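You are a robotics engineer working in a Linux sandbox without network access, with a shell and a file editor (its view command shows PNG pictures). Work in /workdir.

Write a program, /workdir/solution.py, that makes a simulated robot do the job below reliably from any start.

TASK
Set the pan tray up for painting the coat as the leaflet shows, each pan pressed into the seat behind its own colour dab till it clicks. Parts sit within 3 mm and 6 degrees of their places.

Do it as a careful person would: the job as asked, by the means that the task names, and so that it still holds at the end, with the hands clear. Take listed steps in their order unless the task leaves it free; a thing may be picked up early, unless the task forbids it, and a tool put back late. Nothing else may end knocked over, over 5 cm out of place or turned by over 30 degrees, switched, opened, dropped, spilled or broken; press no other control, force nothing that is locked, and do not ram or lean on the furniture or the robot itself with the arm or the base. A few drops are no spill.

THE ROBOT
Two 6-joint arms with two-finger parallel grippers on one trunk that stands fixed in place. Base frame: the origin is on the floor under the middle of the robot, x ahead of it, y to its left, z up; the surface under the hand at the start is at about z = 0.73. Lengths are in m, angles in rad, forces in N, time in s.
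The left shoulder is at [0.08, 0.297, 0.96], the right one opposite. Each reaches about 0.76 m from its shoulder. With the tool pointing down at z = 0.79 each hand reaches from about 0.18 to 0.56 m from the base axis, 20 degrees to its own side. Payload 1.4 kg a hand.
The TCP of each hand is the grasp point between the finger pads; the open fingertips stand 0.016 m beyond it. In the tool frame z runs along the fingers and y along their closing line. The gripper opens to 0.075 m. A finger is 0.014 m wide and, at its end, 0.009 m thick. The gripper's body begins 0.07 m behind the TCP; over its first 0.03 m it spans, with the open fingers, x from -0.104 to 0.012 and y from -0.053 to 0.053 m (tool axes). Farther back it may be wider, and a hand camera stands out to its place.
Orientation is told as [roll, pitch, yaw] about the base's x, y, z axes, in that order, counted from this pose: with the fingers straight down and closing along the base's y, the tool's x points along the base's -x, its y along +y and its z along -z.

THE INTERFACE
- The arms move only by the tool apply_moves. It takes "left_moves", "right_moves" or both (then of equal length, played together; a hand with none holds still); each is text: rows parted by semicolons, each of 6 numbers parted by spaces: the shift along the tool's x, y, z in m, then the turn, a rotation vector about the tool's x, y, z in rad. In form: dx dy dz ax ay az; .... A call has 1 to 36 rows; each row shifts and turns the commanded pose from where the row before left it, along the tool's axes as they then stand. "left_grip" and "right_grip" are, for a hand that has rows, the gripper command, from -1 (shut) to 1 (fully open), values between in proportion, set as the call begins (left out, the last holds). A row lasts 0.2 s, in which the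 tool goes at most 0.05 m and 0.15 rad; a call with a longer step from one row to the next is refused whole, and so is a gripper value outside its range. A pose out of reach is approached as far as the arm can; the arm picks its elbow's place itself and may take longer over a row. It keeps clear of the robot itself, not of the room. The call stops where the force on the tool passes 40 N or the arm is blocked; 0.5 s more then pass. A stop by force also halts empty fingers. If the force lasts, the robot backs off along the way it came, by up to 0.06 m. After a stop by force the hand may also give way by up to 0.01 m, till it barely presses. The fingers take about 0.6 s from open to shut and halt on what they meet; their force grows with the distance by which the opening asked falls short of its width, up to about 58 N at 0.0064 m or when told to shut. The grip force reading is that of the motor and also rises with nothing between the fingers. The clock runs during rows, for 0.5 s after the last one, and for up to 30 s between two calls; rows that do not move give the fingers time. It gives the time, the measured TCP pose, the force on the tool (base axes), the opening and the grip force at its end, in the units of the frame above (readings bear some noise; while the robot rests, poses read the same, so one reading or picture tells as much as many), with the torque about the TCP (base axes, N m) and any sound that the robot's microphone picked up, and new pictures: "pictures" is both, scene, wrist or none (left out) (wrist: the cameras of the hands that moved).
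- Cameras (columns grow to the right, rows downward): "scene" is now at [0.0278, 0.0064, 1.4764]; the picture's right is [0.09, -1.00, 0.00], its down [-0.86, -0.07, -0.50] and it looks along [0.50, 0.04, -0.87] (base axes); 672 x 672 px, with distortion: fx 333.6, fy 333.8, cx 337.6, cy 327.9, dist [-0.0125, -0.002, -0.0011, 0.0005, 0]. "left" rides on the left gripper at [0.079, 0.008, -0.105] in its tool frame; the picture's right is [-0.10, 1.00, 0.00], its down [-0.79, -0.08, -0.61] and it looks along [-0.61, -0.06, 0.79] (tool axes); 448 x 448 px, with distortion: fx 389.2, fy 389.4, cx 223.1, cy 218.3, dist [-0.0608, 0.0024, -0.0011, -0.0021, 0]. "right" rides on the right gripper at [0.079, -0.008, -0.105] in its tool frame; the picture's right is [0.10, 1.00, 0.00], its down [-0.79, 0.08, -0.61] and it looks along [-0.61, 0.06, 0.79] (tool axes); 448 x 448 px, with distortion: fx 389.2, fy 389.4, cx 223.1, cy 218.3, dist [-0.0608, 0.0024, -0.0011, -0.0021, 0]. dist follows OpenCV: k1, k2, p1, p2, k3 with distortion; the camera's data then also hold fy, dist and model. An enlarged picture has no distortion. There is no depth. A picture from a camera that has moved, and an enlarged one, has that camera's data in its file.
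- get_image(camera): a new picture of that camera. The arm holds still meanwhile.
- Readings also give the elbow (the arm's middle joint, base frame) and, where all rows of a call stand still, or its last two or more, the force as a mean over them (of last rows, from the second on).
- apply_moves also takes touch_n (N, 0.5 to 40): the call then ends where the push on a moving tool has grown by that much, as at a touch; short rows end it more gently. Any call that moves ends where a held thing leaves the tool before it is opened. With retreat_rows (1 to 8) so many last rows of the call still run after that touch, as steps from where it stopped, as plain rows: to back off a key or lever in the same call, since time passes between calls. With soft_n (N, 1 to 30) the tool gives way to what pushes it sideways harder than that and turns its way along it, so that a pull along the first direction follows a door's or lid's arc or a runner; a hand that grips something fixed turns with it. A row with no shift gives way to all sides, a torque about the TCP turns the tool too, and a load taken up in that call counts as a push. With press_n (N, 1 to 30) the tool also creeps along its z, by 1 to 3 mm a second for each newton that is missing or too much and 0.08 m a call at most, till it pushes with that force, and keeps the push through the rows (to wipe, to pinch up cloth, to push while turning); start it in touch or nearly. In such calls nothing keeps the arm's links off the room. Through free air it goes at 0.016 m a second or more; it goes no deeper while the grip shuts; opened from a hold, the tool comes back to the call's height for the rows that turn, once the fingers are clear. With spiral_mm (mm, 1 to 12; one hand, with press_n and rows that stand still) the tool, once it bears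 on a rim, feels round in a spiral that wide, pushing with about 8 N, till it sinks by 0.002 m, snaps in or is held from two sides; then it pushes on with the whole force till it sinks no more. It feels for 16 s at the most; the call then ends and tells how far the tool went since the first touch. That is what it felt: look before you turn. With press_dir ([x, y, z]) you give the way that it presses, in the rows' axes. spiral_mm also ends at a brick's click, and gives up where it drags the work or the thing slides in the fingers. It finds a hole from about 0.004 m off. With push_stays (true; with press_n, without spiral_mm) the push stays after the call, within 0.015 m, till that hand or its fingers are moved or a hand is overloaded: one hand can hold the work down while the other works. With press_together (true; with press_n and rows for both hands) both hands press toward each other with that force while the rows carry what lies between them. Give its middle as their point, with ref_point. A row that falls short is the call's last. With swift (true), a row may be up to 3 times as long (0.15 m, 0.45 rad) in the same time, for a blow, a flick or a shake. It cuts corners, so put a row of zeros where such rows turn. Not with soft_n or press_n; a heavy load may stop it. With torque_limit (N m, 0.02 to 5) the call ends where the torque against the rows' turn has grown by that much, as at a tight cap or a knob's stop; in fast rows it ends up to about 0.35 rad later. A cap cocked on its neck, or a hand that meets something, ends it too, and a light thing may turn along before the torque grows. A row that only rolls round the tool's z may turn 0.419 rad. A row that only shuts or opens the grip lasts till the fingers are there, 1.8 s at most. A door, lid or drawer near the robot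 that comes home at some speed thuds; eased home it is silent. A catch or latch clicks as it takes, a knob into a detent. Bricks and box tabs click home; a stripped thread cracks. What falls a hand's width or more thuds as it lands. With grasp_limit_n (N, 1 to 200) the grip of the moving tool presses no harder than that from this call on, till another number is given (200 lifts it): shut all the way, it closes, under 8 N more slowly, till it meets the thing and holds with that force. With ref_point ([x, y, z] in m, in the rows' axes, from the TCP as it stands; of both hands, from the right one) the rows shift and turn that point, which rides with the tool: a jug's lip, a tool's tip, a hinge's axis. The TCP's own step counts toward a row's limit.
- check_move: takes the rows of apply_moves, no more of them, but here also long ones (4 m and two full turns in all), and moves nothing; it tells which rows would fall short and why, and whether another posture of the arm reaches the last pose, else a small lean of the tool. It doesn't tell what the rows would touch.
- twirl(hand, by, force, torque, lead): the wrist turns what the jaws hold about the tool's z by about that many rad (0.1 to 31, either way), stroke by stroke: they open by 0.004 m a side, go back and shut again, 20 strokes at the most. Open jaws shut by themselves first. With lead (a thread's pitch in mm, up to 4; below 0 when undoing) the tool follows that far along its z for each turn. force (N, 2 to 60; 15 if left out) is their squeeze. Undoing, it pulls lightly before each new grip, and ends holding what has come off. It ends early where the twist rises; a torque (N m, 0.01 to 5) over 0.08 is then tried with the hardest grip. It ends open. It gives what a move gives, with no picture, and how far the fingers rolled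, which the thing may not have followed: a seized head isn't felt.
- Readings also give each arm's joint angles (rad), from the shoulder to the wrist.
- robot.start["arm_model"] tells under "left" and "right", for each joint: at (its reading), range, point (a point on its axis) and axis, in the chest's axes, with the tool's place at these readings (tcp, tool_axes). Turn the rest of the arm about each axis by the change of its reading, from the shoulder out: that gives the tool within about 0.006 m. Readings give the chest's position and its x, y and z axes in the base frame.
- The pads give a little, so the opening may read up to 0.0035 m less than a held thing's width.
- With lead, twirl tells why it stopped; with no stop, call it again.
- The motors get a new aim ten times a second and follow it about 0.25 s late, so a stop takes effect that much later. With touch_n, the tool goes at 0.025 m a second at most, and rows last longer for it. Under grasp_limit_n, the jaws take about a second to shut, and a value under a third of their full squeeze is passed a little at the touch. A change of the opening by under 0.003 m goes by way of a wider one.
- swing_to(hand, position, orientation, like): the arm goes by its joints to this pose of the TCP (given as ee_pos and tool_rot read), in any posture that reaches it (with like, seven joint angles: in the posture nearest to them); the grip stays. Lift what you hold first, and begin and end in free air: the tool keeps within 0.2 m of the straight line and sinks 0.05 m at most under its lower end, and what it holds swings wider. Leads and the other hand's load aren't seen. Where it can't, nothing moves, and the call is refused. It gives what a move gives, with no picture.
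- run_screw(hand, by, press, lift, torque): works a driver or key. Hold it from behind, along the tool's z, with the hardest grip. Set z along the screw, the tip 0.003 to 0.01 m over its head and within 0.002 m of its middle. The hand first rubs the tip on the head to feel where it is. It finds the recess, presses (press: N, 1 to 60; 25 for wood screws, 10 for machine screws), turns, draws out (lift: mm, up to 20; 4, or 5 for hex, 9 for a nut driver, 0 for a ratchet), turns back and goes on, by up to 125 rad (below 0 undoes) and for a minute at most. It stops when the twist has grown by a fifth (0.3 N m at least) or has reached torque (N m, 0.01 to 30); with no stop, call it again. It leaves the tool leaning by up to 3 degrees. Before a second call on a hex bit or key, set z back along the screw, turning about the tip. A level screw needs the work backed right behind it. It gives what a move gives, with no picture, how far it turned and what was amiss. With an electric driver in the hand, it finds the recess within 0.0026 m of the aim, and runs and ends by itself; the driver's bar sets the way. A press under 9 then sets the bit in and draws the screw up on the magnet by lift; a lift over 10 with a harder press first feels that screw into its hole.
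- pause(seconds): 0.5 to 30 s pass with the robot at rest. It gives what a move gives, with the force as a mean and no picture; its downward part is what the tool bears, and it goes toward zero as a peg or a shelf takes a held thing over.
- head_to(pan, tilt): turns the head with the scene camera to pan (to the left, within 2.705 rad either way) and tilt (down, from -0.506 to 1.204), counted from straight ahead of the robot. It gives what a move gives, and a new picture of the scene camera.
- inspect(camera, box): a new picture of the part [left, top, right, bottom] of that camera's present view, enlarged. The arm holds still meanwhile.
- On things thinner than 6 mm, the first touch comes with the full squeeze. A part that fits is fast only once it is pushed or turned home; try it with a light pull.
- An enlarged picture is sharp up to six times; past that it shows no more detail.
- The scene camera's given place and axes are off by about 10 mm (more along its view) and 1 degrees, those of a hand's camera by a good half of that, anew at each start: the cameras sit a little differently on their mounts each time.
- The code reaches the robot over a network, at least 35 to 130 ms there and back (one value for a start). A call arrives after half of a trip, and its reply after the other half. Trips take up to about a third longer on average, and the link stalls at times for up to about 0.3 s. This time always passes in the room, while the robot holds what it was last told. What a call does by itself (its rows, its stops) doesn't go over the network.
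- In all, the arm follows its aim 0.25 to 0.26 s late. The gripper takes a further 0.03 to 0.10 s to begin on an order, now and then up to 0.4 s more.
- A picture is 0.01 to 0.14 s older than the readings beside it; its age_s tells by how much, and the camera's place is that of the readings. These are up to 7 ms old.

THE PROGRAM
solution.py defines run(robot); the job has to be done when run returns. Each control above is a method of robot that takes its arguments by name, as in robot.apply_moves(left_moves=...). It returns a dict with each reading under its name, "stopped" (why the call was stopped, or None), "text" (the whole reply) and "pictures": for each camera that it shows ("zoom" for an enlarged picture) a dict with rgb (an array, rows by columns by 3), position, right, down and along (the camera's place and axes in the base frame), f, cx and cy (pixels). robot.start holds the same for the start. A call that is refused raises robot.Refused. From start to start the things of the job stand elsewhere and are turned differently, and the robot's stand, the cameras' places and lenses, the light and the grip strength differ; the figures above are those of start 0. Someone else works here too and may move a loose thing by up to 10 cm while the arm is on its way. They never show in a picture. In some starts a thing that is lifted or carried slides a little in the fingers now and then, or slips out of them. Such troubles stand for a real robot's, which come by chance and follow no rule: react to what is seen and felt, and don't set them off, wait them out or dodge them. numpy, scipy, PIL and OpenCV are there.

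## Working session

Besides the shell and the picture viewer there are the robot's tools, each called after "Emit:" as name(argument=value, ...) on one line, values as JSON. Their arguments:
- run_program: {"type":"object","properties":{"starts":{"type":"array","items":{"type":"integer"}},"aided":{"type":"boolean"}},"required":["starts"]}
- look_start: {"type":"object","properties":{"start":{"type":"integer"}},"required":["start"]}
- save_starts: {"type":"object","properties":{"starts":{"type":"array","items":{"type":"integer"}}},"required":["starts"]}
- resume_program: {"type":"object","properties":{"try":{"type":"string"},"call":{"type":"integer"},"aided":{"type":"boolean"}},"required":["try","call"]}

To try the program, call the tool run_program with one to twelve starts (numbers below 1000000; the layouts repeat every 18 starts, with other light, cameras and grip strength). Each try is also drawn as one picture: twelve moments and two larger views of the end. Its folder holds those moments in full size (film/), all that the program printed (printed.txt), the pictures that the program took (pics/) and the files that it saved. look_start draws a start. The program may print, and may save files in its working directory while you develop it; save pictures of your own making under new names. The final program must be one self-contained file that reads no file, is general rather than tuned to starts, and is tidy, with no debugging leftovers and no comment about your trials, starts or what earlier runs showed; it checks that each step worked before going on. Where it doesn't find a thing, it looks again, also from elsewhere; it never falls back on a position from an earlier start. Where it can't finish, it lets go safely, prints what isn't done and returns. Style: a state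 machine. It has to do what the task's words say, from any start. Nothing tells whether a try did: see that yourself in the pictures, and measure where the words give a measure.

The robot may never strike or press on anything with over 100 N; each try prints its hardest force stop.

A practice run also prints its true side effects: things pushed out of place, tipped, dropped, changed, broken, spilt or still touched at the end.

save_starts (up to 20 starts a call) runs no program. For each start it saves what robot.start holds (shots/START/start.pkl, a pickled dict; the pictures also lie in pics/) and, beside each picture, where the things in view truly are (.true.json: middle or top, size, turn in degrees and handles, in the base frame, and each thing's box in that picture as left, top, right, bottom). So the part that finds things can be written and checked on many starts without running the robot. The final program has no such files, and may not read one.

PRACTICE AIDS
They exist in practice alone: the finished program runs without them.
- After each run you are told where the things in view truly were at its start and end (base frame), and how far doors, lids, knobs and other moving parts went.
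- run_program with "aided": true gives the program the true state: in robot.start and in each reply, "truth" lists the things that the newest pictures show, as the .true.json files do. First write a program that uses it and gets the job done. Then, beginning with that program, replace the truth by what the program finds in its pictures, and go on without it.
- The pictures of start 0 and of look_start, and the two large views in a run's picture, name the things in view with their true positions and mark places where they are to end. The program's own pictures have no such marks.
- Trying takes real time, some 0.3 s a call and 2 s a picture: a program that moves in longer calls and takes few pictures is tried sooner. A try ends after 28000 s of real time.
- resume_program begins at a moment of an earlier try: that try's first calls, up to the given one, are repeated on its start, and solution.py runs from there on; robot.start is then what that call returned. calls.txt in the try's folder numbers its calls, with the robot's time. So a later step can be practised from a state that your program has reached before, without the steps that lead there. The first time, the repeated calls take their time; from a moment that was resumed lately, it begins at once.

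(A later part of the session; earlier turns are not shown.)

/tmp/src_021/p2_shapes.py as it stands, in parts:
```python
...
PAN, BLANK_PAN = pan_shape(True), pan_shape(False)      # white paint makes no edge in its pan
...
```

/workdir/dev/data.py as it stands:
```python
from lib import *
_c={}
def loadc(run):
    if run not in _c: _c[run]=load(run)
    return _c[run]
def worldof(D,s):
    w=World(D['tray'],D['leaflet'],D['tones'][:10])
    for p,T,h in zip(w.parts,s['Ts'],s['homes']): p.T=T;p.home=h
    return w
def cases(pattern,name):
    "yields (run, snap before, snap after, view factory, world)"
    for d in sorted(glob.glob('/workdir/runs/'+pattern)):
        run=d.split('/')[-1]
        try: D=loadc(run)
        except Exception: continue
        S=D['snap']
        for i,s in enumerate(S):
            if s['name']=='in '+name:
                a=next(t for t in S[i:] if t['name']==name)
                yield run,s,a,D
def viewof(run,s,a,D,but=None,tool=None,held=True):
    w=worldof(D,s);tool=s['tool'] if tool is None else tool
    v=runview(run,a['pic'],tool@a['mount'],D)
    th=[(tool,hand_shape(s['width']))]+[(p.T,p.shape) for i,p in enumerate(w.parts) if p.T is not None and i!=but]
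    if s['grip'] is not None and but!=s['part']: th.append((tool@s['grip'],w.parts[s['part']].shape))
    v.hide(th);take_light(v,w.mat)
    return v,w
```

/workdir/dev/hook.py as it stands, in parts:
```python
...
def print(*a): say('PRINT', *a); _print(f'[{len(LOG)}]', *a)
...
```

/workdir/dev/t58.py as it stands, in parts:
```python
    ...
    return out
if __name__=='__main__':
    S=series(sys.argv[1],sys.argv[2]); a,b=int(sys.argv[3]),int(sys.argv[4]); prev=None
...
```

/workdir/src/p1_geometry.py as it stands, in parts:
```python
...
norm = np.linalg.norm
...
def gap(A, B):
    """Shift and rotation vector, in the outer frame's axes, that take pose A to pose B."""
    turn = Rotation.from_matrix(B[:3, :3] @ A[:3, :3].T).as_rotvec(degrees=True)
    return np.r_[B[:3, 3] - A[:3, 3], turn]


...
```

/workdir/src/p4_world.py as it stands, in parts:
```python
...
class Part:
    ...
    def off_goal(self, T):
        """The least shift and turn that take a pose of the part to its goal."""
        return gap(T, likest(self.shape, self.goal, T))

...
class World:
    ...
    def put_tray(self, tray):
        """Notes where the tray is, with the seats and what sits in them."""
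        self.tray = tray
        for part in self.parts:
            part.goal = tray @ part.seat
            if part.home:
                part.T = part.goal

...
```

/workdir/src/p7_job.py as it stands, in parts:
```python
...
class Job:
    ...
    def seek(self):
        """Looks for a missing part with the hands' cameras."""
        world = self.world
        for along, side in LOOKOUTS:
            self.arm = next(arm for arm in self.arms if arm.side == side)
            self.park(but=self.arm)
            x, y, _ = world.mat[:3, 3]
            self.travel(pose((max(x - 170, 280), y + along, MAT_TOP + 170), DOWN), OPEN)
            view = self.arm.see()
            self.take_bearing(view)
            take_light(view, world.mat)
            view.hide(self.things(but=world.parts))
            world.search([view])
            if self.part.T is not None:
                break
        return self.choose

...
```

View /tmp/a.png

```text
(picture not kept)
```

```bash
cd /workdir; cat src/p3_*.py
```

```text
# ------------------------------------------------------------------------------------ vision

SURE = 0.55                                 # the share of a thing's edges that must show in a picture


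class View:
    """A picture with its camera: pose in the world, lens, and the things that block its sight."""

    def __init__(self, picture, camera=None):
        self.rgb = picture["rgb"]
        self.smooth = cv2.GaussianBlur(self.rgb.astype(np.float32), (0, 0), 0.6)
        self.size = np.array(self.rgb.shape[1::-1])
        self.focal = np.array([picture["f"], picture.get("fy", picture["f"])])
        self.centre = np.array([picture["cx"], picture["cy"]])
        self.lens = picture.get("dist", np.zeros(5))
        u, _, v = np.linalg.svd(np.c_[picture["right"], picture["down"], picture["along"]])
        self.told = pose(1000 * np.array(picture["position"]), u @ v)
        self.camera = self.told if camera is None else camera
        self.blocks = []                    # (pose in the camera's frame, shape)
        self.strokes = None
        self.covered = np.zeros(self.size[::-1] // 2, np.uint8)     # where things have been found, at half size
        self.open = np.ones(self.size[::-1] // 2, np.float32)       # and where they may still be
        self.grey = np.full(3, 98.0)

    def hide(self, things):
        """Tells which things, as (pose, shape), may block the sight from now on."""
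        self.blocks = [(inv(self.camera) @ T, shape) for T, shape in things]

    def project(self, points):
        local = (points - self.camera[:3, 3]) @ self.camera[:3, :3]
        flat = local[..., :2] / np.maximum(local[..., 2:], 10)
        if self.lens.any():
            k1, k2, p1, p2, k3 = self.lens
            r = np.minimum((flat * flat).sum(-1, keepdims=True), 2.5)
            flat = flat * (1 + r * (k1 + r * (k2 + r * k3)) + 2 * flat @ [[p2], [p1]]) + r * (p2, p1)
        return flat * self.focal + self.centre

    def box_round(self, point, half):
        middle = self.project(point).clip(half, self.size - half)
        return [int(edge) for edge in np.r_[middle - half, middle + half]]

    def slopes(self, points):
        """Pixels per mm that points move in the picture along each world axis."""
        axes = self.camera[:3, :3].T
        local = ((points - self.camera[:3, 3]) @ axes.T)[..., None]
        depth = np.maximum(local[..., 2:, :], 10)
        return self.focal[:, None] * (axes[:2] - local[..., :2, :] / depth * axes[2]) / depth

    def shows(self, points, border=4):
        """Which world points lie in the picture and are not behind a known thing."""
        pixels = self.project(points)
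        clear = ((pixels >= border) & (pixels < self.size - 1 - border)).all(1)
        for T, shape in self.blocks:
            back = inv(self.camera @ T)
            clear[clear] = ~hidden(apply(back, points[clear]), inv(T)[:3, 3], shape.solids, 1.0)
        return clear

    def outline(self, shape, T, whole=False):
        """The edges of a shape that show: own-frame points, pixels and normals in the picture."""
        eye = (inv(T) @ self.camera)[:3, 3]
        points, tangents = shape.seen_from(eye)
        if not whole:
            clear = self.shows(apply(T, points))
            points, tangents = points[clear], tangents[clear]
        pixels = self.project(apply(T, points))
        along = self.project(apply(T, points + 0.1 * tangents)) - pixels
        normals = along[:, ::-1] * (-1, 1) / (norm(along, axis=1)[:, None] + 1e-12)
        # An edge that runs away from the eye keeps fewer of its points.
        broadside = norm(np.cross(tangents, eye - points), axis=1) / norm(eye - points, axis=1)
        kept = np.diff(np.cumsum(np.minimum(1.2 * broadside, 1)).astype(int), prepend=0) > 0
        return points[kept], pixels[kept], normals[kept]

    def share(self, shape, T):
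        """How much of a shape's outline the picture shows."""
        return self.shows(apply(T, self.outline(shape, T, whole=True)[0])).mean()

    def sample(self, pixels, image=None):
        pixels = np.asarray(pixels, np.float32)
        return cv2.remap(self.smooth if image is None else image, pixels[..., 0], pixels[..., 1],
                         cv2.INTER_CUBIC, borderMode=cv2.BORDER_REPLICATE)

    def colour(self, points):
        return np.median(self.sample(self.project(points)[None])[0], axis=0)

    def tones(self, colours):
        """Lightness and chroma against the mat's colour, which cancels the light."""
        ratio = np.log(np.maximum(colours, 4) / self.grey)
        return np.concatenate([ratio.mean(-1, keepdims=True), ratio - ratio.mean(-1, keepdims=True)], -1)

    def erase(self, shape, T):
        """Takes a thing that is accounted for out of the search for others."""
        pixels = np.round(self.outline(shape, T)[1] / 2 - 0.25).astype(np.int32)
        if len(pixels) and len(shape.skin):
            for image, value in [(self.covered, 1)] + [(strokes, -0.05) for strokes in self.stroke_maps()]:
                cv2.fillConvexPoly(image, cv2.convexHull(pixels), value)
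        for strokes, pixel in itertools.product(self.stroke_maps(), pixels):
            cv2.circle(strokes, pixel, 1, 0, -1)

    def erase_unchanged(self, earlier):
        """Keeps the search to what differs from an earlier picture, or lay under a loose thing then."""
        now, then = (view.tones(halved(view.smooth)) for view in (self, earlier))
        changed = (cv2.blur(norm(now - then, axis=2), (3, 3)) > 0.12) | earlier.covered
        self.open = cv2.dilate(changed, np.ones((5, 5))).astype(np.float32)
        self.strokes = [np.minimum(strokes, strokes * self.open) for strokes in self.stroke_maps()]

    def edges_near(self, pixels, normals, reach):
        """For each pixel, how far along its normal the likeliest edge lies, and how sure it is."""
        steps = np.arange(-reach - 1, reach + 1.01, 0.5)
        across = pixels[:, None] + normals[:, None] * steps[:, None]
        along = normals[:, None, ::-1] * (-1, 1)
        profile = sum(self.sample(across + k * along) for k in (-2, -1, 0, 1, 2)) / 5
        rise = norm(profile[:, 2:] - profile[:, :-2], axis=2) / np.sqrt(3)
        before, peak, after = rise[:, :-2], rise[:, 1:-1], rise[:, 2:]
        merit = np.sqrt(peak) * np.exp(-0.5 * (steps[2:-2] / (0.6 * reach)) ** 2)
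        merit *= (peak >= before) & (peak > after) & (peak > 1.5)
        best = np.arange(len(pixels)), merit.argmax(1)
        bend = np.minimum(before[best] - 2 * peak[best] + after[best], -1e-6)
        offset = steps[2:-2][best[1]] + np.clip((before[best] - after[best]) / bend / 4, -.5, .5)
        return offset, (merit[best] > 0) * np.minimum(peak[best] / 6, 1)

    def stroke_maps(self):
        """How much each spot looks like an edge, at half size, for eight directions of the normal."""
        if self.strokes is None:
            dx, dy = (cv2.Sobel(self.smooth, cv2.CV_32F, *d) / 8 for d in ((1, 0), (0, 1)))
            xx, xy, yy = (dx * dx).mean(2), (dx * dy).mean(2), (dy * dy).mean(2)
            total = xx + yy + 1e-3
            self.strokes = []
            for angle in np.arange(8) * np.pi / 8:
                cos, sin = float(np.cos(angle)), float(np.sin(angle))
                share = (xx * cos ** 2 + 2 * xy * cos * sin + yy * sin ** 2) / total
                stroke = halved(total / (total + 16) * share * share * share)
                near, wide = (cv2.GaussianBlur(stroke, (0, 0), blur) for blur in (0.6, 4))
                self.strokes.append(near - 0.7 * wide)
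        return self.strokes


def halved(image):
    return cv2.resize(image, None, fx=0.5, fy=0.5, interpolation=cv2.INTER_AREA)


def directions(normals):
    """Which of the eight stroke maps suits each normal."""
    return np.round(np.arctan2(normals[:, 1], normals[:, 0]) * 8 / np.pi).astype(int) % 8


def window_mean(maps, pixels, reach):
    """The mean, over pixels and their half-size maps, of the square windows round them."""
    total = np.zeros((2 * reach + 1, 2 * reach + 1), np.float32)
    for image, (u, v) in zip(maps, (np.round(pixels / 2 - 0.25).astype(int) - reach).tolist()):
        piece = image[max(v, 0):max(v + 2 * reach + 1, 0), max(u, 0):max(u + 2 * reach + 1, 0)]
        top, left = max(-v, 0), max(-u, 0)
        total[top:top + piece.shape[0], left:left + piece.shape[1]] += piece
    return total / max(len(pixels), 1)


def slide(view, shape, T, reach, depth=1.0, tint=None, count=1):
    """Slides a shape's outline over the picture by up to reach mm: the best (merit, pose) pairs.

    depth weighs a change of height against a level shift; tint is a map of the shape's colour.
    """
    points, pixels, normals = view.outline(shape, T, whole=tint is not None)
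    if len(pixels) < 12:
        return []
    every = slice(None, None, len(pixels) // (200 if tint is None else 70) + 1)
    middle = norm(pixels - pixels.mean(0), axis=1).argmin()
    anchor = apply(T, points[[middle]])[0]
    scale = norm(view.slopes(anchor)) / 2.8
    radius = int(reach * scale) + 1
    merit = window_mean([view.stroke_maps()[way] for way in directions(normals[every])], pixels[every], radius)
    if tint is not None:
        spots = view.project(apply(T, shape.skin))
        merit += 0.25 * window_mean([tint] * len(spots), spots, radius)
    found = []
    for _ in range(count):
        _, best, _, at = cv2.minMaxLoc(merit)
        cv2.circle(merit, at, int(8 * scale), -1, -1)
        point, target = anchor.copy(), pixels[middle] + 2 * (np.array(at) - radius)
        for _ in range(2):
            slopes = view.slopes(point)
            loose = (slopes * (1, 1, depth ** 2 + 1e-4)).T
            point += loose @ np.linalg.solve(slopes @ loose, target - view.project(point))
        found.append((best, pose(point - anchor, np.eye(3)) @ T))
    return found


def fit(views, shape, T, spread, prior=None, reaches=(5, 4, 3, 2, 1.5, 1.5), frame=np.eye(3)):
    """Draws a shape's edges onto those in the pictures, held to a prior pose by its spread.

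    Gives the pose, the share of its edges that the pictures bear out, and the pose's spread.
    """
    prior = T if prior is None else prior
    axes = np.kron(np.eye(2), frame) / spread
    stiffness = axes @ axes.T
    for reach in reaches:
        pairs = []
        for view in views:
            points, pixels, normals = view.outline(shape, T)
            if len(points):
                offset, sure = view.edges_near(pixels, normals, reach)
                pairs.append((view, points, pixels + normals * offset[:, None], normals, sure))
        if sum(len(pair[1]) for pair in pairs) < 12:
            return T, 0.0, np.array(spread, float)
        sure = np.concatenate([pair[4] for pair in pairs])
        for _ in range(3):
            rows, misses = [], []
            for view, points, targets, normals, _ in pairs:
                world = apply(T, points)
                pull = np.einsum("pi,pij->pj", normals, view.slopes(world))
                rows.append(np.c_[pull, np.radians(np.cross(world - T[:3, 3], pull))])
                misses.append(((targets - view.project(world)) * normals).sum(1))
            rows, misses = np.concatenate(rows), np.concatenate(misses)
            weights = sure / (1 + (misses / (0.4 * reach)) ** 2) ** 2
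            knowledge = rows.T @ (rows * weights[:, None]) + stiffness
            T = moved(T, np.linalg.solve(knowledge, rows.T @ (weights * misses)
                                         + stiffness @ gap(T, prior)))
    support = np.mean(sure / (1 + (misses / 1.0) ** 4))
    return T, support, np.sqrt(np.diag(inv(knowledge)))


def swarm_search(view, shape, T, spread, frame):
    """A few poses round T whose edges lie on those of the picture: a swarm of poses closes in on them."""
    points, _, normals = view.outline(shape, T)
    if len(points) < 12:
        return []
    every = slice(None, None, len(points) // 100 + 1)
    points, ways = points[every], directions(normals[every])
    middle = apply(T, points.mean(0)[None])[0]
    random = np.random.default_rng(0)
    swarm = np.zeros((1, 6))
    for count, scatter, blur, kept in ((4000, 1.0, 2.0, 80), (25, 0.3, 1.2, 50), (25, 0.12, 0.6, 30), (25, 0.05, 0.3, 150)):
        swarm = (swarm[:, None] + scatter * random.standard_normal((len(swarm), count, 6))).reshape(-1, 6)
        steps = (swarm * spread).reshape(-1, 2, 3) @ frame.T
        poses = np.tile(np.eye(4), (len(swarm), 1, 1))
        poses[:, :3, :3] = Rotation.from_rotvec(steps[:, 1], degrees=True).as_matrix()
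        poses[:, :3, 3] = middle + steps[:, 0] - poses[:, :3, :3] @ middle
        poses = poses @ T
        maps = np.array([cv2.GaussianBlur(strokes, (0, 0), blur) for strokes in view.stroke_maps()])
        cells = (view.project(apply(poses, points)) / 2 + 0.25).clip(0, view.size / 2 - 1).astype(int)
        merit = maps[ways, cells[..., 1], cells[..., 0]].mean(1)
        best = np.argsort(0.004 * merit.max() * (swarm ** 2).sum(1) - merit)[:kept]
        swarm, poses = swarm[best], poses[best]
    found = []
    for T in poses:
        if len(found) < 3 and all(norm(gap(T, other)) > 2 for other in found):
            found.append(T)
    return found


def locate(view, shape, prior, spread, frame=np.eye(3), enough=0.88):
    """Like fit, for a shape that may lie some way off. The spread counts along the axes of frame."""
    def likelihood(result):
        return result[1] - 0.006 * norm(gap(prior, result[0]) @ np.kron(np.eye(2), frame) / spread) ** 2

    best = fit([view], shape, prior, spread, frame=frame)
    for centre, share in ((prior, 1.0), (None, 0.3)):
        if best[1] < enough:
            starts = swarm_search(view, shape, best[0] if centre is None else centre, share * np.array(spread), frame)
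            best = max([best] + [fit([view], shape, T, spread, prior, frame=frame) for T in starts], key=likelihood)
    return best


def unlike(tones, tone):
    """How far tones lie from a thing's own, in units of what light and gloss can do to it."""
    chroma = norm(tones[..., 1:] - tone[1:], axis=-1) / (0.06 + 0.25 * norm(tone[1:]))
    return np.hypot(chroma, (tones[..., 0] - tone[0]) / 0.5)
```

```bash
cd /workdir; cat > dev/t60.py <<'EOF'
"believed against true offset of the held part near its seat"
from data import *
import collections
MID={0:(450,30),1:(550,30),11:(550,30),15:(550,30),2:(500,130),3:(550,80),5:(550,80),4:(550,-20),6:(500,80),7:(400,30),8:(450,-20),16:(450,-20),17:(450,-20),9:(450,80),14:(450,80),10:(500,-20),12:(350,30),13:(400,80)}
def samples(pattern):
  for run,s,a,D in cases(pattern,'take_bearing'):
    if a['grip'] is None or not a['leg'] or not a['leg']['last']: continue
    w=worldof(D,a);w.put_tray(a['tray']);p=w.parts[a['part']]
    T=a['tool']@a['grip'];off=-p.off_goal(T)
    if norm(off[:3])>16: continue
    goal=np.r_[np.add(MID[int(run.split('start')[1])%18],p.seat[:2,3]),738+p.seat[2,3]]
    tr=D['log'][a['pic']-1][2].get('truth') or []
    c=[1000*np.array(t['centre']) for t in tr]
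    if not c: continue
    true=min(c,key=lambda c:norm(c-goal-off[:3]))-goal
    if norm(true-off[:3])>7: continue
    yield run,s,a,D,w,p,off,true
if __name__=='__main__':
  R=collections.defaultdict(list)
  for run,s,a,D,w,p,off,true in samples(sys.argv[1]):
    e=off[:3]-true; sight=(a['tool']@a['grip'])[:3,3]-(a['tool']@a['mount'])[:3,3]; sight/=norm(sight)
    y=a['tool'][:3,1]; u=np.cross(y,sight);u/=norm(u)
    R[(p.name.split()[0] if p.shape is PAN else p.name.split()[-1],round(a['leg']['width']))].append((run,a['part'],e@sight,e@u,e@y,*e))
  for k,v in R.items():
    g=collections.defaultdict(list)
    for x in v: g[x[:2]].append(x[2:])
    m=np.array([np.mean(x,0) for x in g.values()])
    print(k,len(v),len(m),'sight,up,y | xyz mean',m.mean(0),'sd',m.std(0))
    for kk,x in g.items():
        if norm(np.mean(x,0)[3:5])>1.3: print('     ',kk,len(x),np.mean(x,0))
EOF
cd dev; OMP_NUM_THREADS=1 python3 t60.py '020_*'
```

```text
('pan', 34) 92 55 sight,up,y | xyz mean [ 0.74  0.69 -0.02 -0.04  0.05 -1.02] sd [0.65 0.41 0.33 0.32 0.47 0.6 ]
      ('020_start13', 4) 12 [-1.83  1.02 -0.07 -0.06  2.    0.63]
('pan', 24) 84 45 sight,up,y | xyz mean [ 0.29  1.02 -0.17 -0.38 -0.17 -0.97] sd [0.6  0.47 0.34 0.51 0.34 0.59]
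      ('020_start15', 9) 1 [ 1.69  1.15 -0.93  0.91 -0.95 -1.8 ]
('dipper', 38) 91 19 sight,up,y | xyz mean [-0.36 -0.17  0.05 -0.31 -0.    0.38] sd [0.36 0.23 0.34 0.21 0.31 0.3 ]
('dish', 52) 22 10 sight,up,y | xyz mean [ 0.58 -0.32 -0.03 -0.46 -0.25 -0.35] sd [0.56 0.69 0.7  0.39 0.94 0.56]
      ('020_start5', 12) 2 [ 1.26 -2.06 -1.9  -1.26 -2.81 -0.43]
('rest', 8) 62 10 sight,up,y | xyz mean [ 0.62  0.24 -0.55  0.18 -0.54 -0.57] sd [2.03 0.45 0.79 1.46 0.78 1.5 ]
      ('020_start12', 13) 18 [-5.06  0.51 -0.74 -3.43 -0.72  3.7 ]
      ('020_start13', 13) 19 [ 3.22 -0.25  0.01  2.36  0.04 -2.21]
      ('020_start5', 13) 2 [ 0.4   1.4  -2.67 -1.15 -2.65 -0.87]
('brush', 10) 47 20 sight,up,y | xyz mean [-0.06 -0.11  0.24 -0.42 -0.49  0.04] sd [0.85 1.06 0.52 0.52 1.08 0.55]
      ('020_start2', 15) 2 [ 1.39 -0.66 -0.44 -0.43 -1.43 -0.56]
      ('020_start5', 14) 4 [ 2.38 -4.1  -0.75 -0.94 -4.41  1.36]
      ('020_start5', 15) 2 [-1.61  0.02  1.48 -1.74 -1.35  0.39]
('rest', 54) 8 2 sight,up,y | xyz mean [ 0.11  0.29  0.4  -0.4  -0.14 -0.25] sd [0.38 0.15 0.07 0.07 0.15 0.42]
```

```bash
cd /workdir; for s in 12 13; do awk '/== brush rest/{f=1} f' runs/020_start$s/trace.txt | grep -E "==|feel|spot|pressed" | cut -c1-130 | head -16; done
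```

```text
[417 t655.4] == brush rest at [ 245. -352.  742.] tilt 1: right c1.1 w8/22 lean 1,0 slack 27,36 
[419 t665.2]   spot 0.86 d [ 3.1 -0.3  1.9 -0.7 -0.8  0. ] err [-24.8 -13.4  -1.9   0.9  -4.7  -4. ]
[421 t667.7]   spot 0.89 d [-0.   0.7 -0.6 -0.2  0.1  0. ] err [-24.6 -12.   -2.4   0.7  -4.6  -4. ]
[426 t672.4]   feel 0.49 w 7.1 grip-plan [-0.1  0.4  0.3 -0.6  0.4  0. ]
[428 t680.1]   feel 0.51 w 7.1 grip-plan [-0.   0.4  0.3 -0.6  0.7  0. ]
[430 t683.5]   feel 0.58 w 7.1 grip-plan [-0.   0.5  0.3 -0.6  0.7  0.1]
[441 t694.7]   feel 0.60 w 7.1 grip-plan [ 3.3  1.1 -4.1 -0.6  4.   0.3]
[443 t699.5]   pressed: clicked False offers 1
[444 t699.5]   feel 0.53 w 7.1 grip-plan [ 3.5  1.1 -4.4 -0.6  4.2  0.3]
[448 t703.8]   feel 0.63 w 7.1 grip-plan [ 3.7  1.1 -4.6 -0.6  4.4  0.4]
[458 t713.8]   feel 0.64 w 7.1 grip-plan [ 3.8  1.1 -4.8 -0.6  4.4  0.4]
[460 t717.3]   pressed: clicked False offers 2
[461 t717.3]   feel 0.57 w 7.1 grip-plan [ 3.9  1.1 -4.9 -0.6  4.5  0.4]
[469 t725.6]   feel 0.61 w 7.1 grip-plan [ 3.9  1.1 -4.9 -0.6  4.5  0.4]
[471 t729.4]   pressed: clicked False offers 3
[472 t729.4]   feel 0.51 w 7.1 grip-plan [ 3.9  1.2 -5.  -0.6  4.6  0.4]
[812 t1184.1] == brush rest at [ 371. -280.  747.] tilt 11: right c4.2 w8/22 lean 4,10 slack 41,15 
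[814 t1191.2]   spot 0.79 d [-5.3  6.8  4.5 -0.   0.   0. ] err [-23.4  16.5   3.   -1.2  -0.6  -2. ]
[816 t1193.7]   spot 0.76 d [ 0.9 -0.1 -0.2  0.   0.  -0. ] err [-22.5  16.5   2.8  -1.2  -0.6  -2. ]
[822 t1200.5]   feel 0.71 w 7.1 grip-plan [ 0.7  0.3  0.2  0.7 -0.4  0.1]
[824 t1207.9]   feel 0.70 w 7.1 grip-plan [0.6 0.3 0.1 0.7 0.3 0.1]
[829 t1214.8]   feel 0.66 w 7.1 grip-plan [0.7 0.3 0.1 0.7 0.4 0.1]
[843 t1230.7]   feel 0.65 w 7.1 grip-plan [0.7 0.3 0.  0.7 0.6 0.1]
[845 t1235.6]   pressed: clicked False offers 1
[846 t1235.6]   feel 0.68 w 7.1 grip-plan [ 0.7  0.3 -0.   0.7  0.8  0.2]
[857 t1248.5]   feel 0.62 w 7.1 grip-plan [ 0.7  0.4 -0.1  0.6  0.8  0.2]
[859 t1253.2]   pressed: clicked False offers 2
[860 t1253.2]   feel 0.62 w 7.1 grip-plan [ 0.7  0.3 -0.1  0.6  0.9  0.2]
[862 t1256.4]   feel 0.58 w 7.1 grip-plan [ 0.8  0.3 -0.1  0.6  0.8  0.2]
[874 t1269.8]   feel 0.63 w 7.1 grip-plan [ 0.8  0.3 -0.1  0.6  0.8  0.2]
[876 t1274.9]   pressed: clicked False offers 3
[877 t1274.9]   feel 0.72 w 7.1 grip-plan [ 0.8  0.3 -0.1  0.6  0.9  0.2]
```

```bash
cd /workdir; cat > dev/t61.py <<'EOF'
"jumps of the grip"
from data import *
for pat in sys.argv[1:]:
  for run,s,a,D in cases(pat,'feel'):
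    if s['grip'] is None or a['grip'] is None: continue
    g=gap(s['grip'],a['grip'])
    if norm(g[:3])>1.6 or norm(g[3:])>2.5:
        w=worldof(D,a);p=w.parts[a['part']]
        print(run,a['call'],p.name,'w',round(a['leg']['width']),'tool',g.round(1),'world',(a['tool'][:3,:3]@g[:3]).round(1),'z',round((a['tool']@a['grip'])[2,3]))
EOF
cd dev; OMP_NUM_THREADS=1 python3 t61.py '019_*' '020_*' '022_*' '023_*'
```

```text
019_start1 20 pan 1 of the back row w 34 tool [ 2.2 -0.3 -1.7 -0.1  2.   0.1] world [-2.6 -0.2  0.9] z 757
019_start1 22 pan 1 of the back row w 34 tool [ 1.  -0.1  2.7 -0.   2.4  0. ] world [ 0.1 -0.1 -2.8] z 766
019_start1 266 pan 1 of the front row w 34 tool [-1.9 -0.1 -3.4  0.   0.3 -0.1] world [0.1 2.5 3. ] z 754
019_start1 425 back dipper w 38 tool [-1.4  0.1 -3.5  0.  -4.2 -0. ] world [-0.6 -2.   3.2] z 776
019_start1 453 back dipper w 38 tool [-1.5 -0.  -1.  -0.  -1.4  0. ] world [ 0.8 -0.   1.7] z 764
019_start1 556 brush rest w 8 tool [-1.6 -0.2  0.2 -0.1 -1.2 -0.1] world [1.1 0.8 1. ] z 757
019_start1 558 brush rest w 8 tool [ 2.6  0.1 -1.2  0.   7.8  0. ] world [-0.1 -2.7 -0.9] z 771
019_start1 652 yellow brush w 10 tool [ 1.5  0.1 -2.3  0.  -0.4  0.1] world [-0.1 -1.9  2.1] z 764
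019_start10 245 pan 5 of the back row w 34 tool [-1.7 -0.2 -0.8 -0.   0.8 -0. ] world [ 0.8 -1.7  0.2] z 758
019_start10 434 pan 4 of the front row w 24 tool [ 0.3 -0.2  2.8 -0.  -0.2 -0. ] world [ 0.2 -0.7 -2.7] z 748
019_start10 612 front dipper w 38 tool [ 2.2 -0.5 -4.2  0.1 -0.3  0. ] world [ 1.  -2.   4.2] z 797
019_start10 680 brush rest w 8 tool [ 3.3  0.3 -3.6  0.1  0.8  0.1] world [-4.7 -1.3 -0.2] z 744
019_start12 157 pan 1 of the front row w 24 tool [-1.6 -0.1 -1.6 -0.  -0.2 -0.1] world [ 1.6 -0.1  1.6] z 762
019_start3 575 blue brush w 10 tool [ 2.5  0.3 -0.8 -0.1 -2.8 -0.2] world [-0.2 -2.6 -0.2] z 782
019_start3 626 yellow brush w 10 tool [-0.1  0.2  2.7 -0.  -0.2 -0. ] world [ 0.8  0.6 -2.5] z 768
019_start4 42 pan 2 of the back row w 24 tool [-2.1 -0.1 -0.1 -0.   0.2 -0. ] world [ 0.2 -1.5  1.5] z 761
019_start4 44 pan 2 of the back row w 24 tool [ 4.9 -0.   1.3  0.  14.9 -0. ] world [-2.9 -0.  -4.2] z 781
019_start4 84 pan 2 of the back row w 24 tool [-2.4 -0.2  1.4 -0.  -2.6 -0. ] world [ 2.7 -0.2  0.7] z 764
019_start4 145 pan 4 of the back row w 24 tool [ 0.1  0.  -0.8  0.  -2.7  0. ] world [0.  0.1 0.8] z 767
019_start4 404 pan 5 of the front row w 34 tool [ 0.  -0.1 -3.   0.  -0.3 -0.1] world [ 0.1 -0.   3. ] z 760
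019_start4 543 front dipper w 38 tool [-1.8  0.1 -2.3  0.1 -0.4  0. ] world [ 1.6 -1.5  2. ] z 763
019_start4 651 blue brush w 10 tool [ 2.1  0.3  0.  -0.  -3.2 -0. ] world [-0.2 -2.  -0.5] z 796
019_start4 713 yellow brush w 10 tool [ 3.1  0.1 -2.5  0.  -0.8  0.2] world [-0.  -3.4  2. ] z 765
019_start4 715 yellow brush w 10 tool [-0.8  0.1  2.3  0.  -1.6  0.2] world [ 0.3  1.2 -2.1] z 797
019_start4 752 yellow brush w 10 tool [ 0.  -0.1  1.7  0.  -3.2 -0.2] world [ 0.2  0.1 -1.7] z 790
019_start5 23 pan 1 of the back row w 24 tool [-0.7 -0.1 -1.5 -0.   0.8  0. ] world [-0.2 -0.1  1.7] z 763
019_start5 689 blue brush w 10 tool [-3.5 -0.2  6.1  0.  -6.5 -0.1] world [ 0.8 -3.4 -6.1] z 777
019_start5 710 blue brush w 10 tool [-0.6 -0.2  1.2 -0.  -6.6  0.1] world [ 0.1 -0.4 -1.3] z 761
019_start5 729 yellow brush w 10 tool [ 3.5  0.  -0.5  0.1 -2.1  0.2] world [ 0.2 -3.5 -0.7] z 799
019_start5 772 yellow brush w 10 tool [ 2.4 -0.1  5.2 -0.  -8.6  0.1] world [-0.   2.4 -5.2] z 775
019_start5 790 yellow brush w 10 tool [-0.3 -0.2  1.6  0.  -3.2 -0.1] world [-0.2 -0.1 -1.6] z 766
019_start7 206 pan 3 of the front row w 34 tool [ 0.5 -0.   1.7  0.   0.5 -0. ] world [ 0.   0.5 -1.7] z 775
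019_start7 318 front dipper w 38 tool [ 2.3  0.2 -3.2  0.  -0.9  0. ] world [0.7 1.4 3.7] z 764
019_start7 481 mixing dish w 52 tool [ 1.6  0.4 -0.1 -0.1 -0.2  0. ] world [-0.7  1.4  0.1] z 758
019_start9 263 pan 3 of the front row w 34 tool [ 0.3 -0.1  0.4 -0.   3.3  0.2] world [ 0.1 -0.3 -0.4] z 759
019_start9 266 pan 3 of the front row w 34 tool [ 1.1  0.  -0.9  0.  -3.8 -0. ] world [0.  1.1 0.8] z 779
019_start9 377 front dipper w 38 tool [-1.7  0.1  2.6  0.  -1.2 -0. ] world [ 2.7  0.6 -1.4] z 750
019_start9 445 brush rest w 8 tool [-1.4  0.3 -0.8 -0.3  0.4  0.1] world [ 0.6 -1.3  0.8] z 764
019_start9 476 brush rest w 8 tool [-2.1 -0.1 -0.4  0.   0.3  0.1] world [-1.1 -1.7  0.4] z 763
020_start0 298 pan 5 of the front row w 34 tool [ 0.4  0.   0.2  0.   4.  -0. ] world [ 0.   0.4 -0.3] z 782
020_start0 302 pan 5 of the front row w 34 tool [-0.8 -0.1  0.6  0.   2.9 -0. ] world [-0.1 -0.9 -0.4] z 761
020_start0 353 back dipper w 38 tool [-1.6  0.4 -0.2  0.  -0.8  0. ] world [-0.4  1.6  0.2] z 764
020_start11 192 pan 4 of the back row w 24 tool [-0.4 -0.  -0.6 -0.  -2.7 -0. ] world [-0.1 -0.   0.7] z 764
020_start12 315 back dipper w 38 tool [ 1.1  1.3  0.4 -1.1  0.3  0. ] world [-1.3 -1.1 -0.4] z 763
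020_start12 355 front dipper w 38 tool [-0.2  1.5 -0.6  0.2  0.1 -0.1] world [0.1 1.4 0.7] z 764
020_start12 394 mixing dish w 52 tool [-3.3  1.2  0.6 -0.1 -2.4 -0. ] world [ 2.1 -2.5 -1.4] z 759
020_start12 441 brush rest w 8 tool [ 3.3  0.6 -4.4  0.   3.3  0.2] world [-3.4  0.6  4.3] z 770
020_start12 566 brush rest w 54 tool [-0.6  1.6 -0.4  0.1 -0.5  0.2] world [0.6 1.6 0.4] z 762
020_start12 702 yellow brush w 10 tool [ 0.   1.5 -1.8  0.   1.2  0.5] world [-1.5 -0.   1.8] z 767
020_start12 704 yellow brush w 10 tool [ 0.   0.2  2.   0.  -1.9  0.3] world [-0.2  0.  -2. ] z 794
020_start13 51 pan 2 of the back row w 34 tool [ 0.4 -0.  -0.2  0.  -5.  -0.1] world [-0.   0.4  0.2] z 776
020_start13 1001 brush rest w 54 tool [ 0.5  0.   0.1 -0.   7.   0. ] world [-0.  -0.5 -0.2] z 765
020_start13 1042 blue brush w 10 tool [ 0.3  0.4  1.5  0.  -2.9 -0.1] world [-0.4  0.  -1.5] z 793
020_start13 1109 yellow brush w 10 tool [-0.   0.   1.8  0.  -1.6  0.2] world [ 0.3  0.  -1.8] z 792
020_start15 356 back dipper w 38 tool [ 3.1  0.3 -3.3 -0.  -1.   0.1] world [-4.3 -0.8 -1.1] z 771
020_start15 422 front dipper w 38 tool [ 0.8  0.2 -1.5  0.5 -0.6 -0.2] world [-0.1  1.3  1.2] z 753
020_start17 236 pan 4 of the back row w 34 tool [ 1.2  0.2  1.2 -0.1  1.2  0.3] world [ 0.  -0.7 -1.6] z 766
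020_start17 271 pan 5 of the back row w 24 tool [ 0.  -0.1  3.6 -0.   1.7  0. ] world [-0.  -0.1 -3.6] z 757
020_start17 320 pan 1 of the front row w 24 tool [ 0.  -0.3  0.7 -0.1  2.8 -0.1] world [-0.  -0.3 -0.7] z 753
020_start17 524 mixing dish w 52 tool [-0.9  0.1 -4.1  0.1 -2.  -0. ] world [-1.2  0.2  4. ] z 748
020_start2 180 pan 1 of the front row w 24 tool [ 1.7  0.2  0.3 -0.1  0.3  0.2] world [-1.7  0.2 -0.3] z 756
020_start2 311 pan 5 of the front row w 34 tool [ 0.9  0.   2.4  0.   3.5 -0. ] world [ 0.1  0.6 -2.5] z 779
020_start5 394 mixing dish w 52 tool [-5.9  0.4 -3.3  0.  -0.6 -0. ] world [3.8 2.6 5.1] z 758
020_start6 514 brush rest w 8 tool [-2.5 -0.1 -0.5 -0.  -0.1 -0.1] world [2.2 1.2 0.5] z 765
022_start1 22 back dipper w 4 tool [ 0.3  0.4  4.9 -0.2  4.4 -0. ] world [ 2.5 -0.9 -4.1] z 754
022_start1 59 back dipper w 38 tool [-1.9  0.1  2.   0.  -0.4 -0. ] world [ 2.4 -1.3 -0.8] z 765
022_start1 102 brush rest w 8 tool [ 4.8  0.   0.9 -0.1  4.8 -0.1] world [ 0.4 -4.1 -2.6] z 757
022_start1 104 brush rest w 8 tool [ 2.3  0.1 -0.2 -0.1 -3.9  0.1] world [-2.   0.1 -1.1] z 777
022_start1 117 brush rest w 8 tool [0.6 0.1 2.  0.  2.4 0. ] world [ 0.5  0.1 -2. ] z 762
022_start10 83 brush rest w 8 tool [ 3.9  0.   2.4  0.1 -4.  -0.2] world [ 0.1 -3.1 -3.3] z 744
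022_start5 72 brush rest w 8 tool [ 1.   0.2  2.8 -0.1  3.5 -0. ] world [ 1.  -0.9 -2.6] z 754
023_start19 24 back dipper w 4 tool [-0.7  0.9  7.2 -0.1 -2.5 -0. ] world [ 3.4  1.8 -6.1] z 755
023_start23 24 back dipper w 4 tool [ 1.  -0.2  8.1  0.2  5.2 -0. ] world [ 5.6  0.3 -6. ] z 758
023_start41 22 back dipper w 4 tool [ 1.1 -0.4  6.5  0.2  1.2 -0. ] world [ 4.3  0.4 -5. ] z 757
023_start5 23 back dipper w 4 tool [-0.4 -0.3  4.9  0.2 -0.6  0. ] world [ 3.1 -1.1 -3.7] z 758
023_start59 28 back dipper w 4 tool [ 1.  -0.8  1.1  0.4 -0.2  0. ] world [ 0.3  0.9 -1.4] z 761
```

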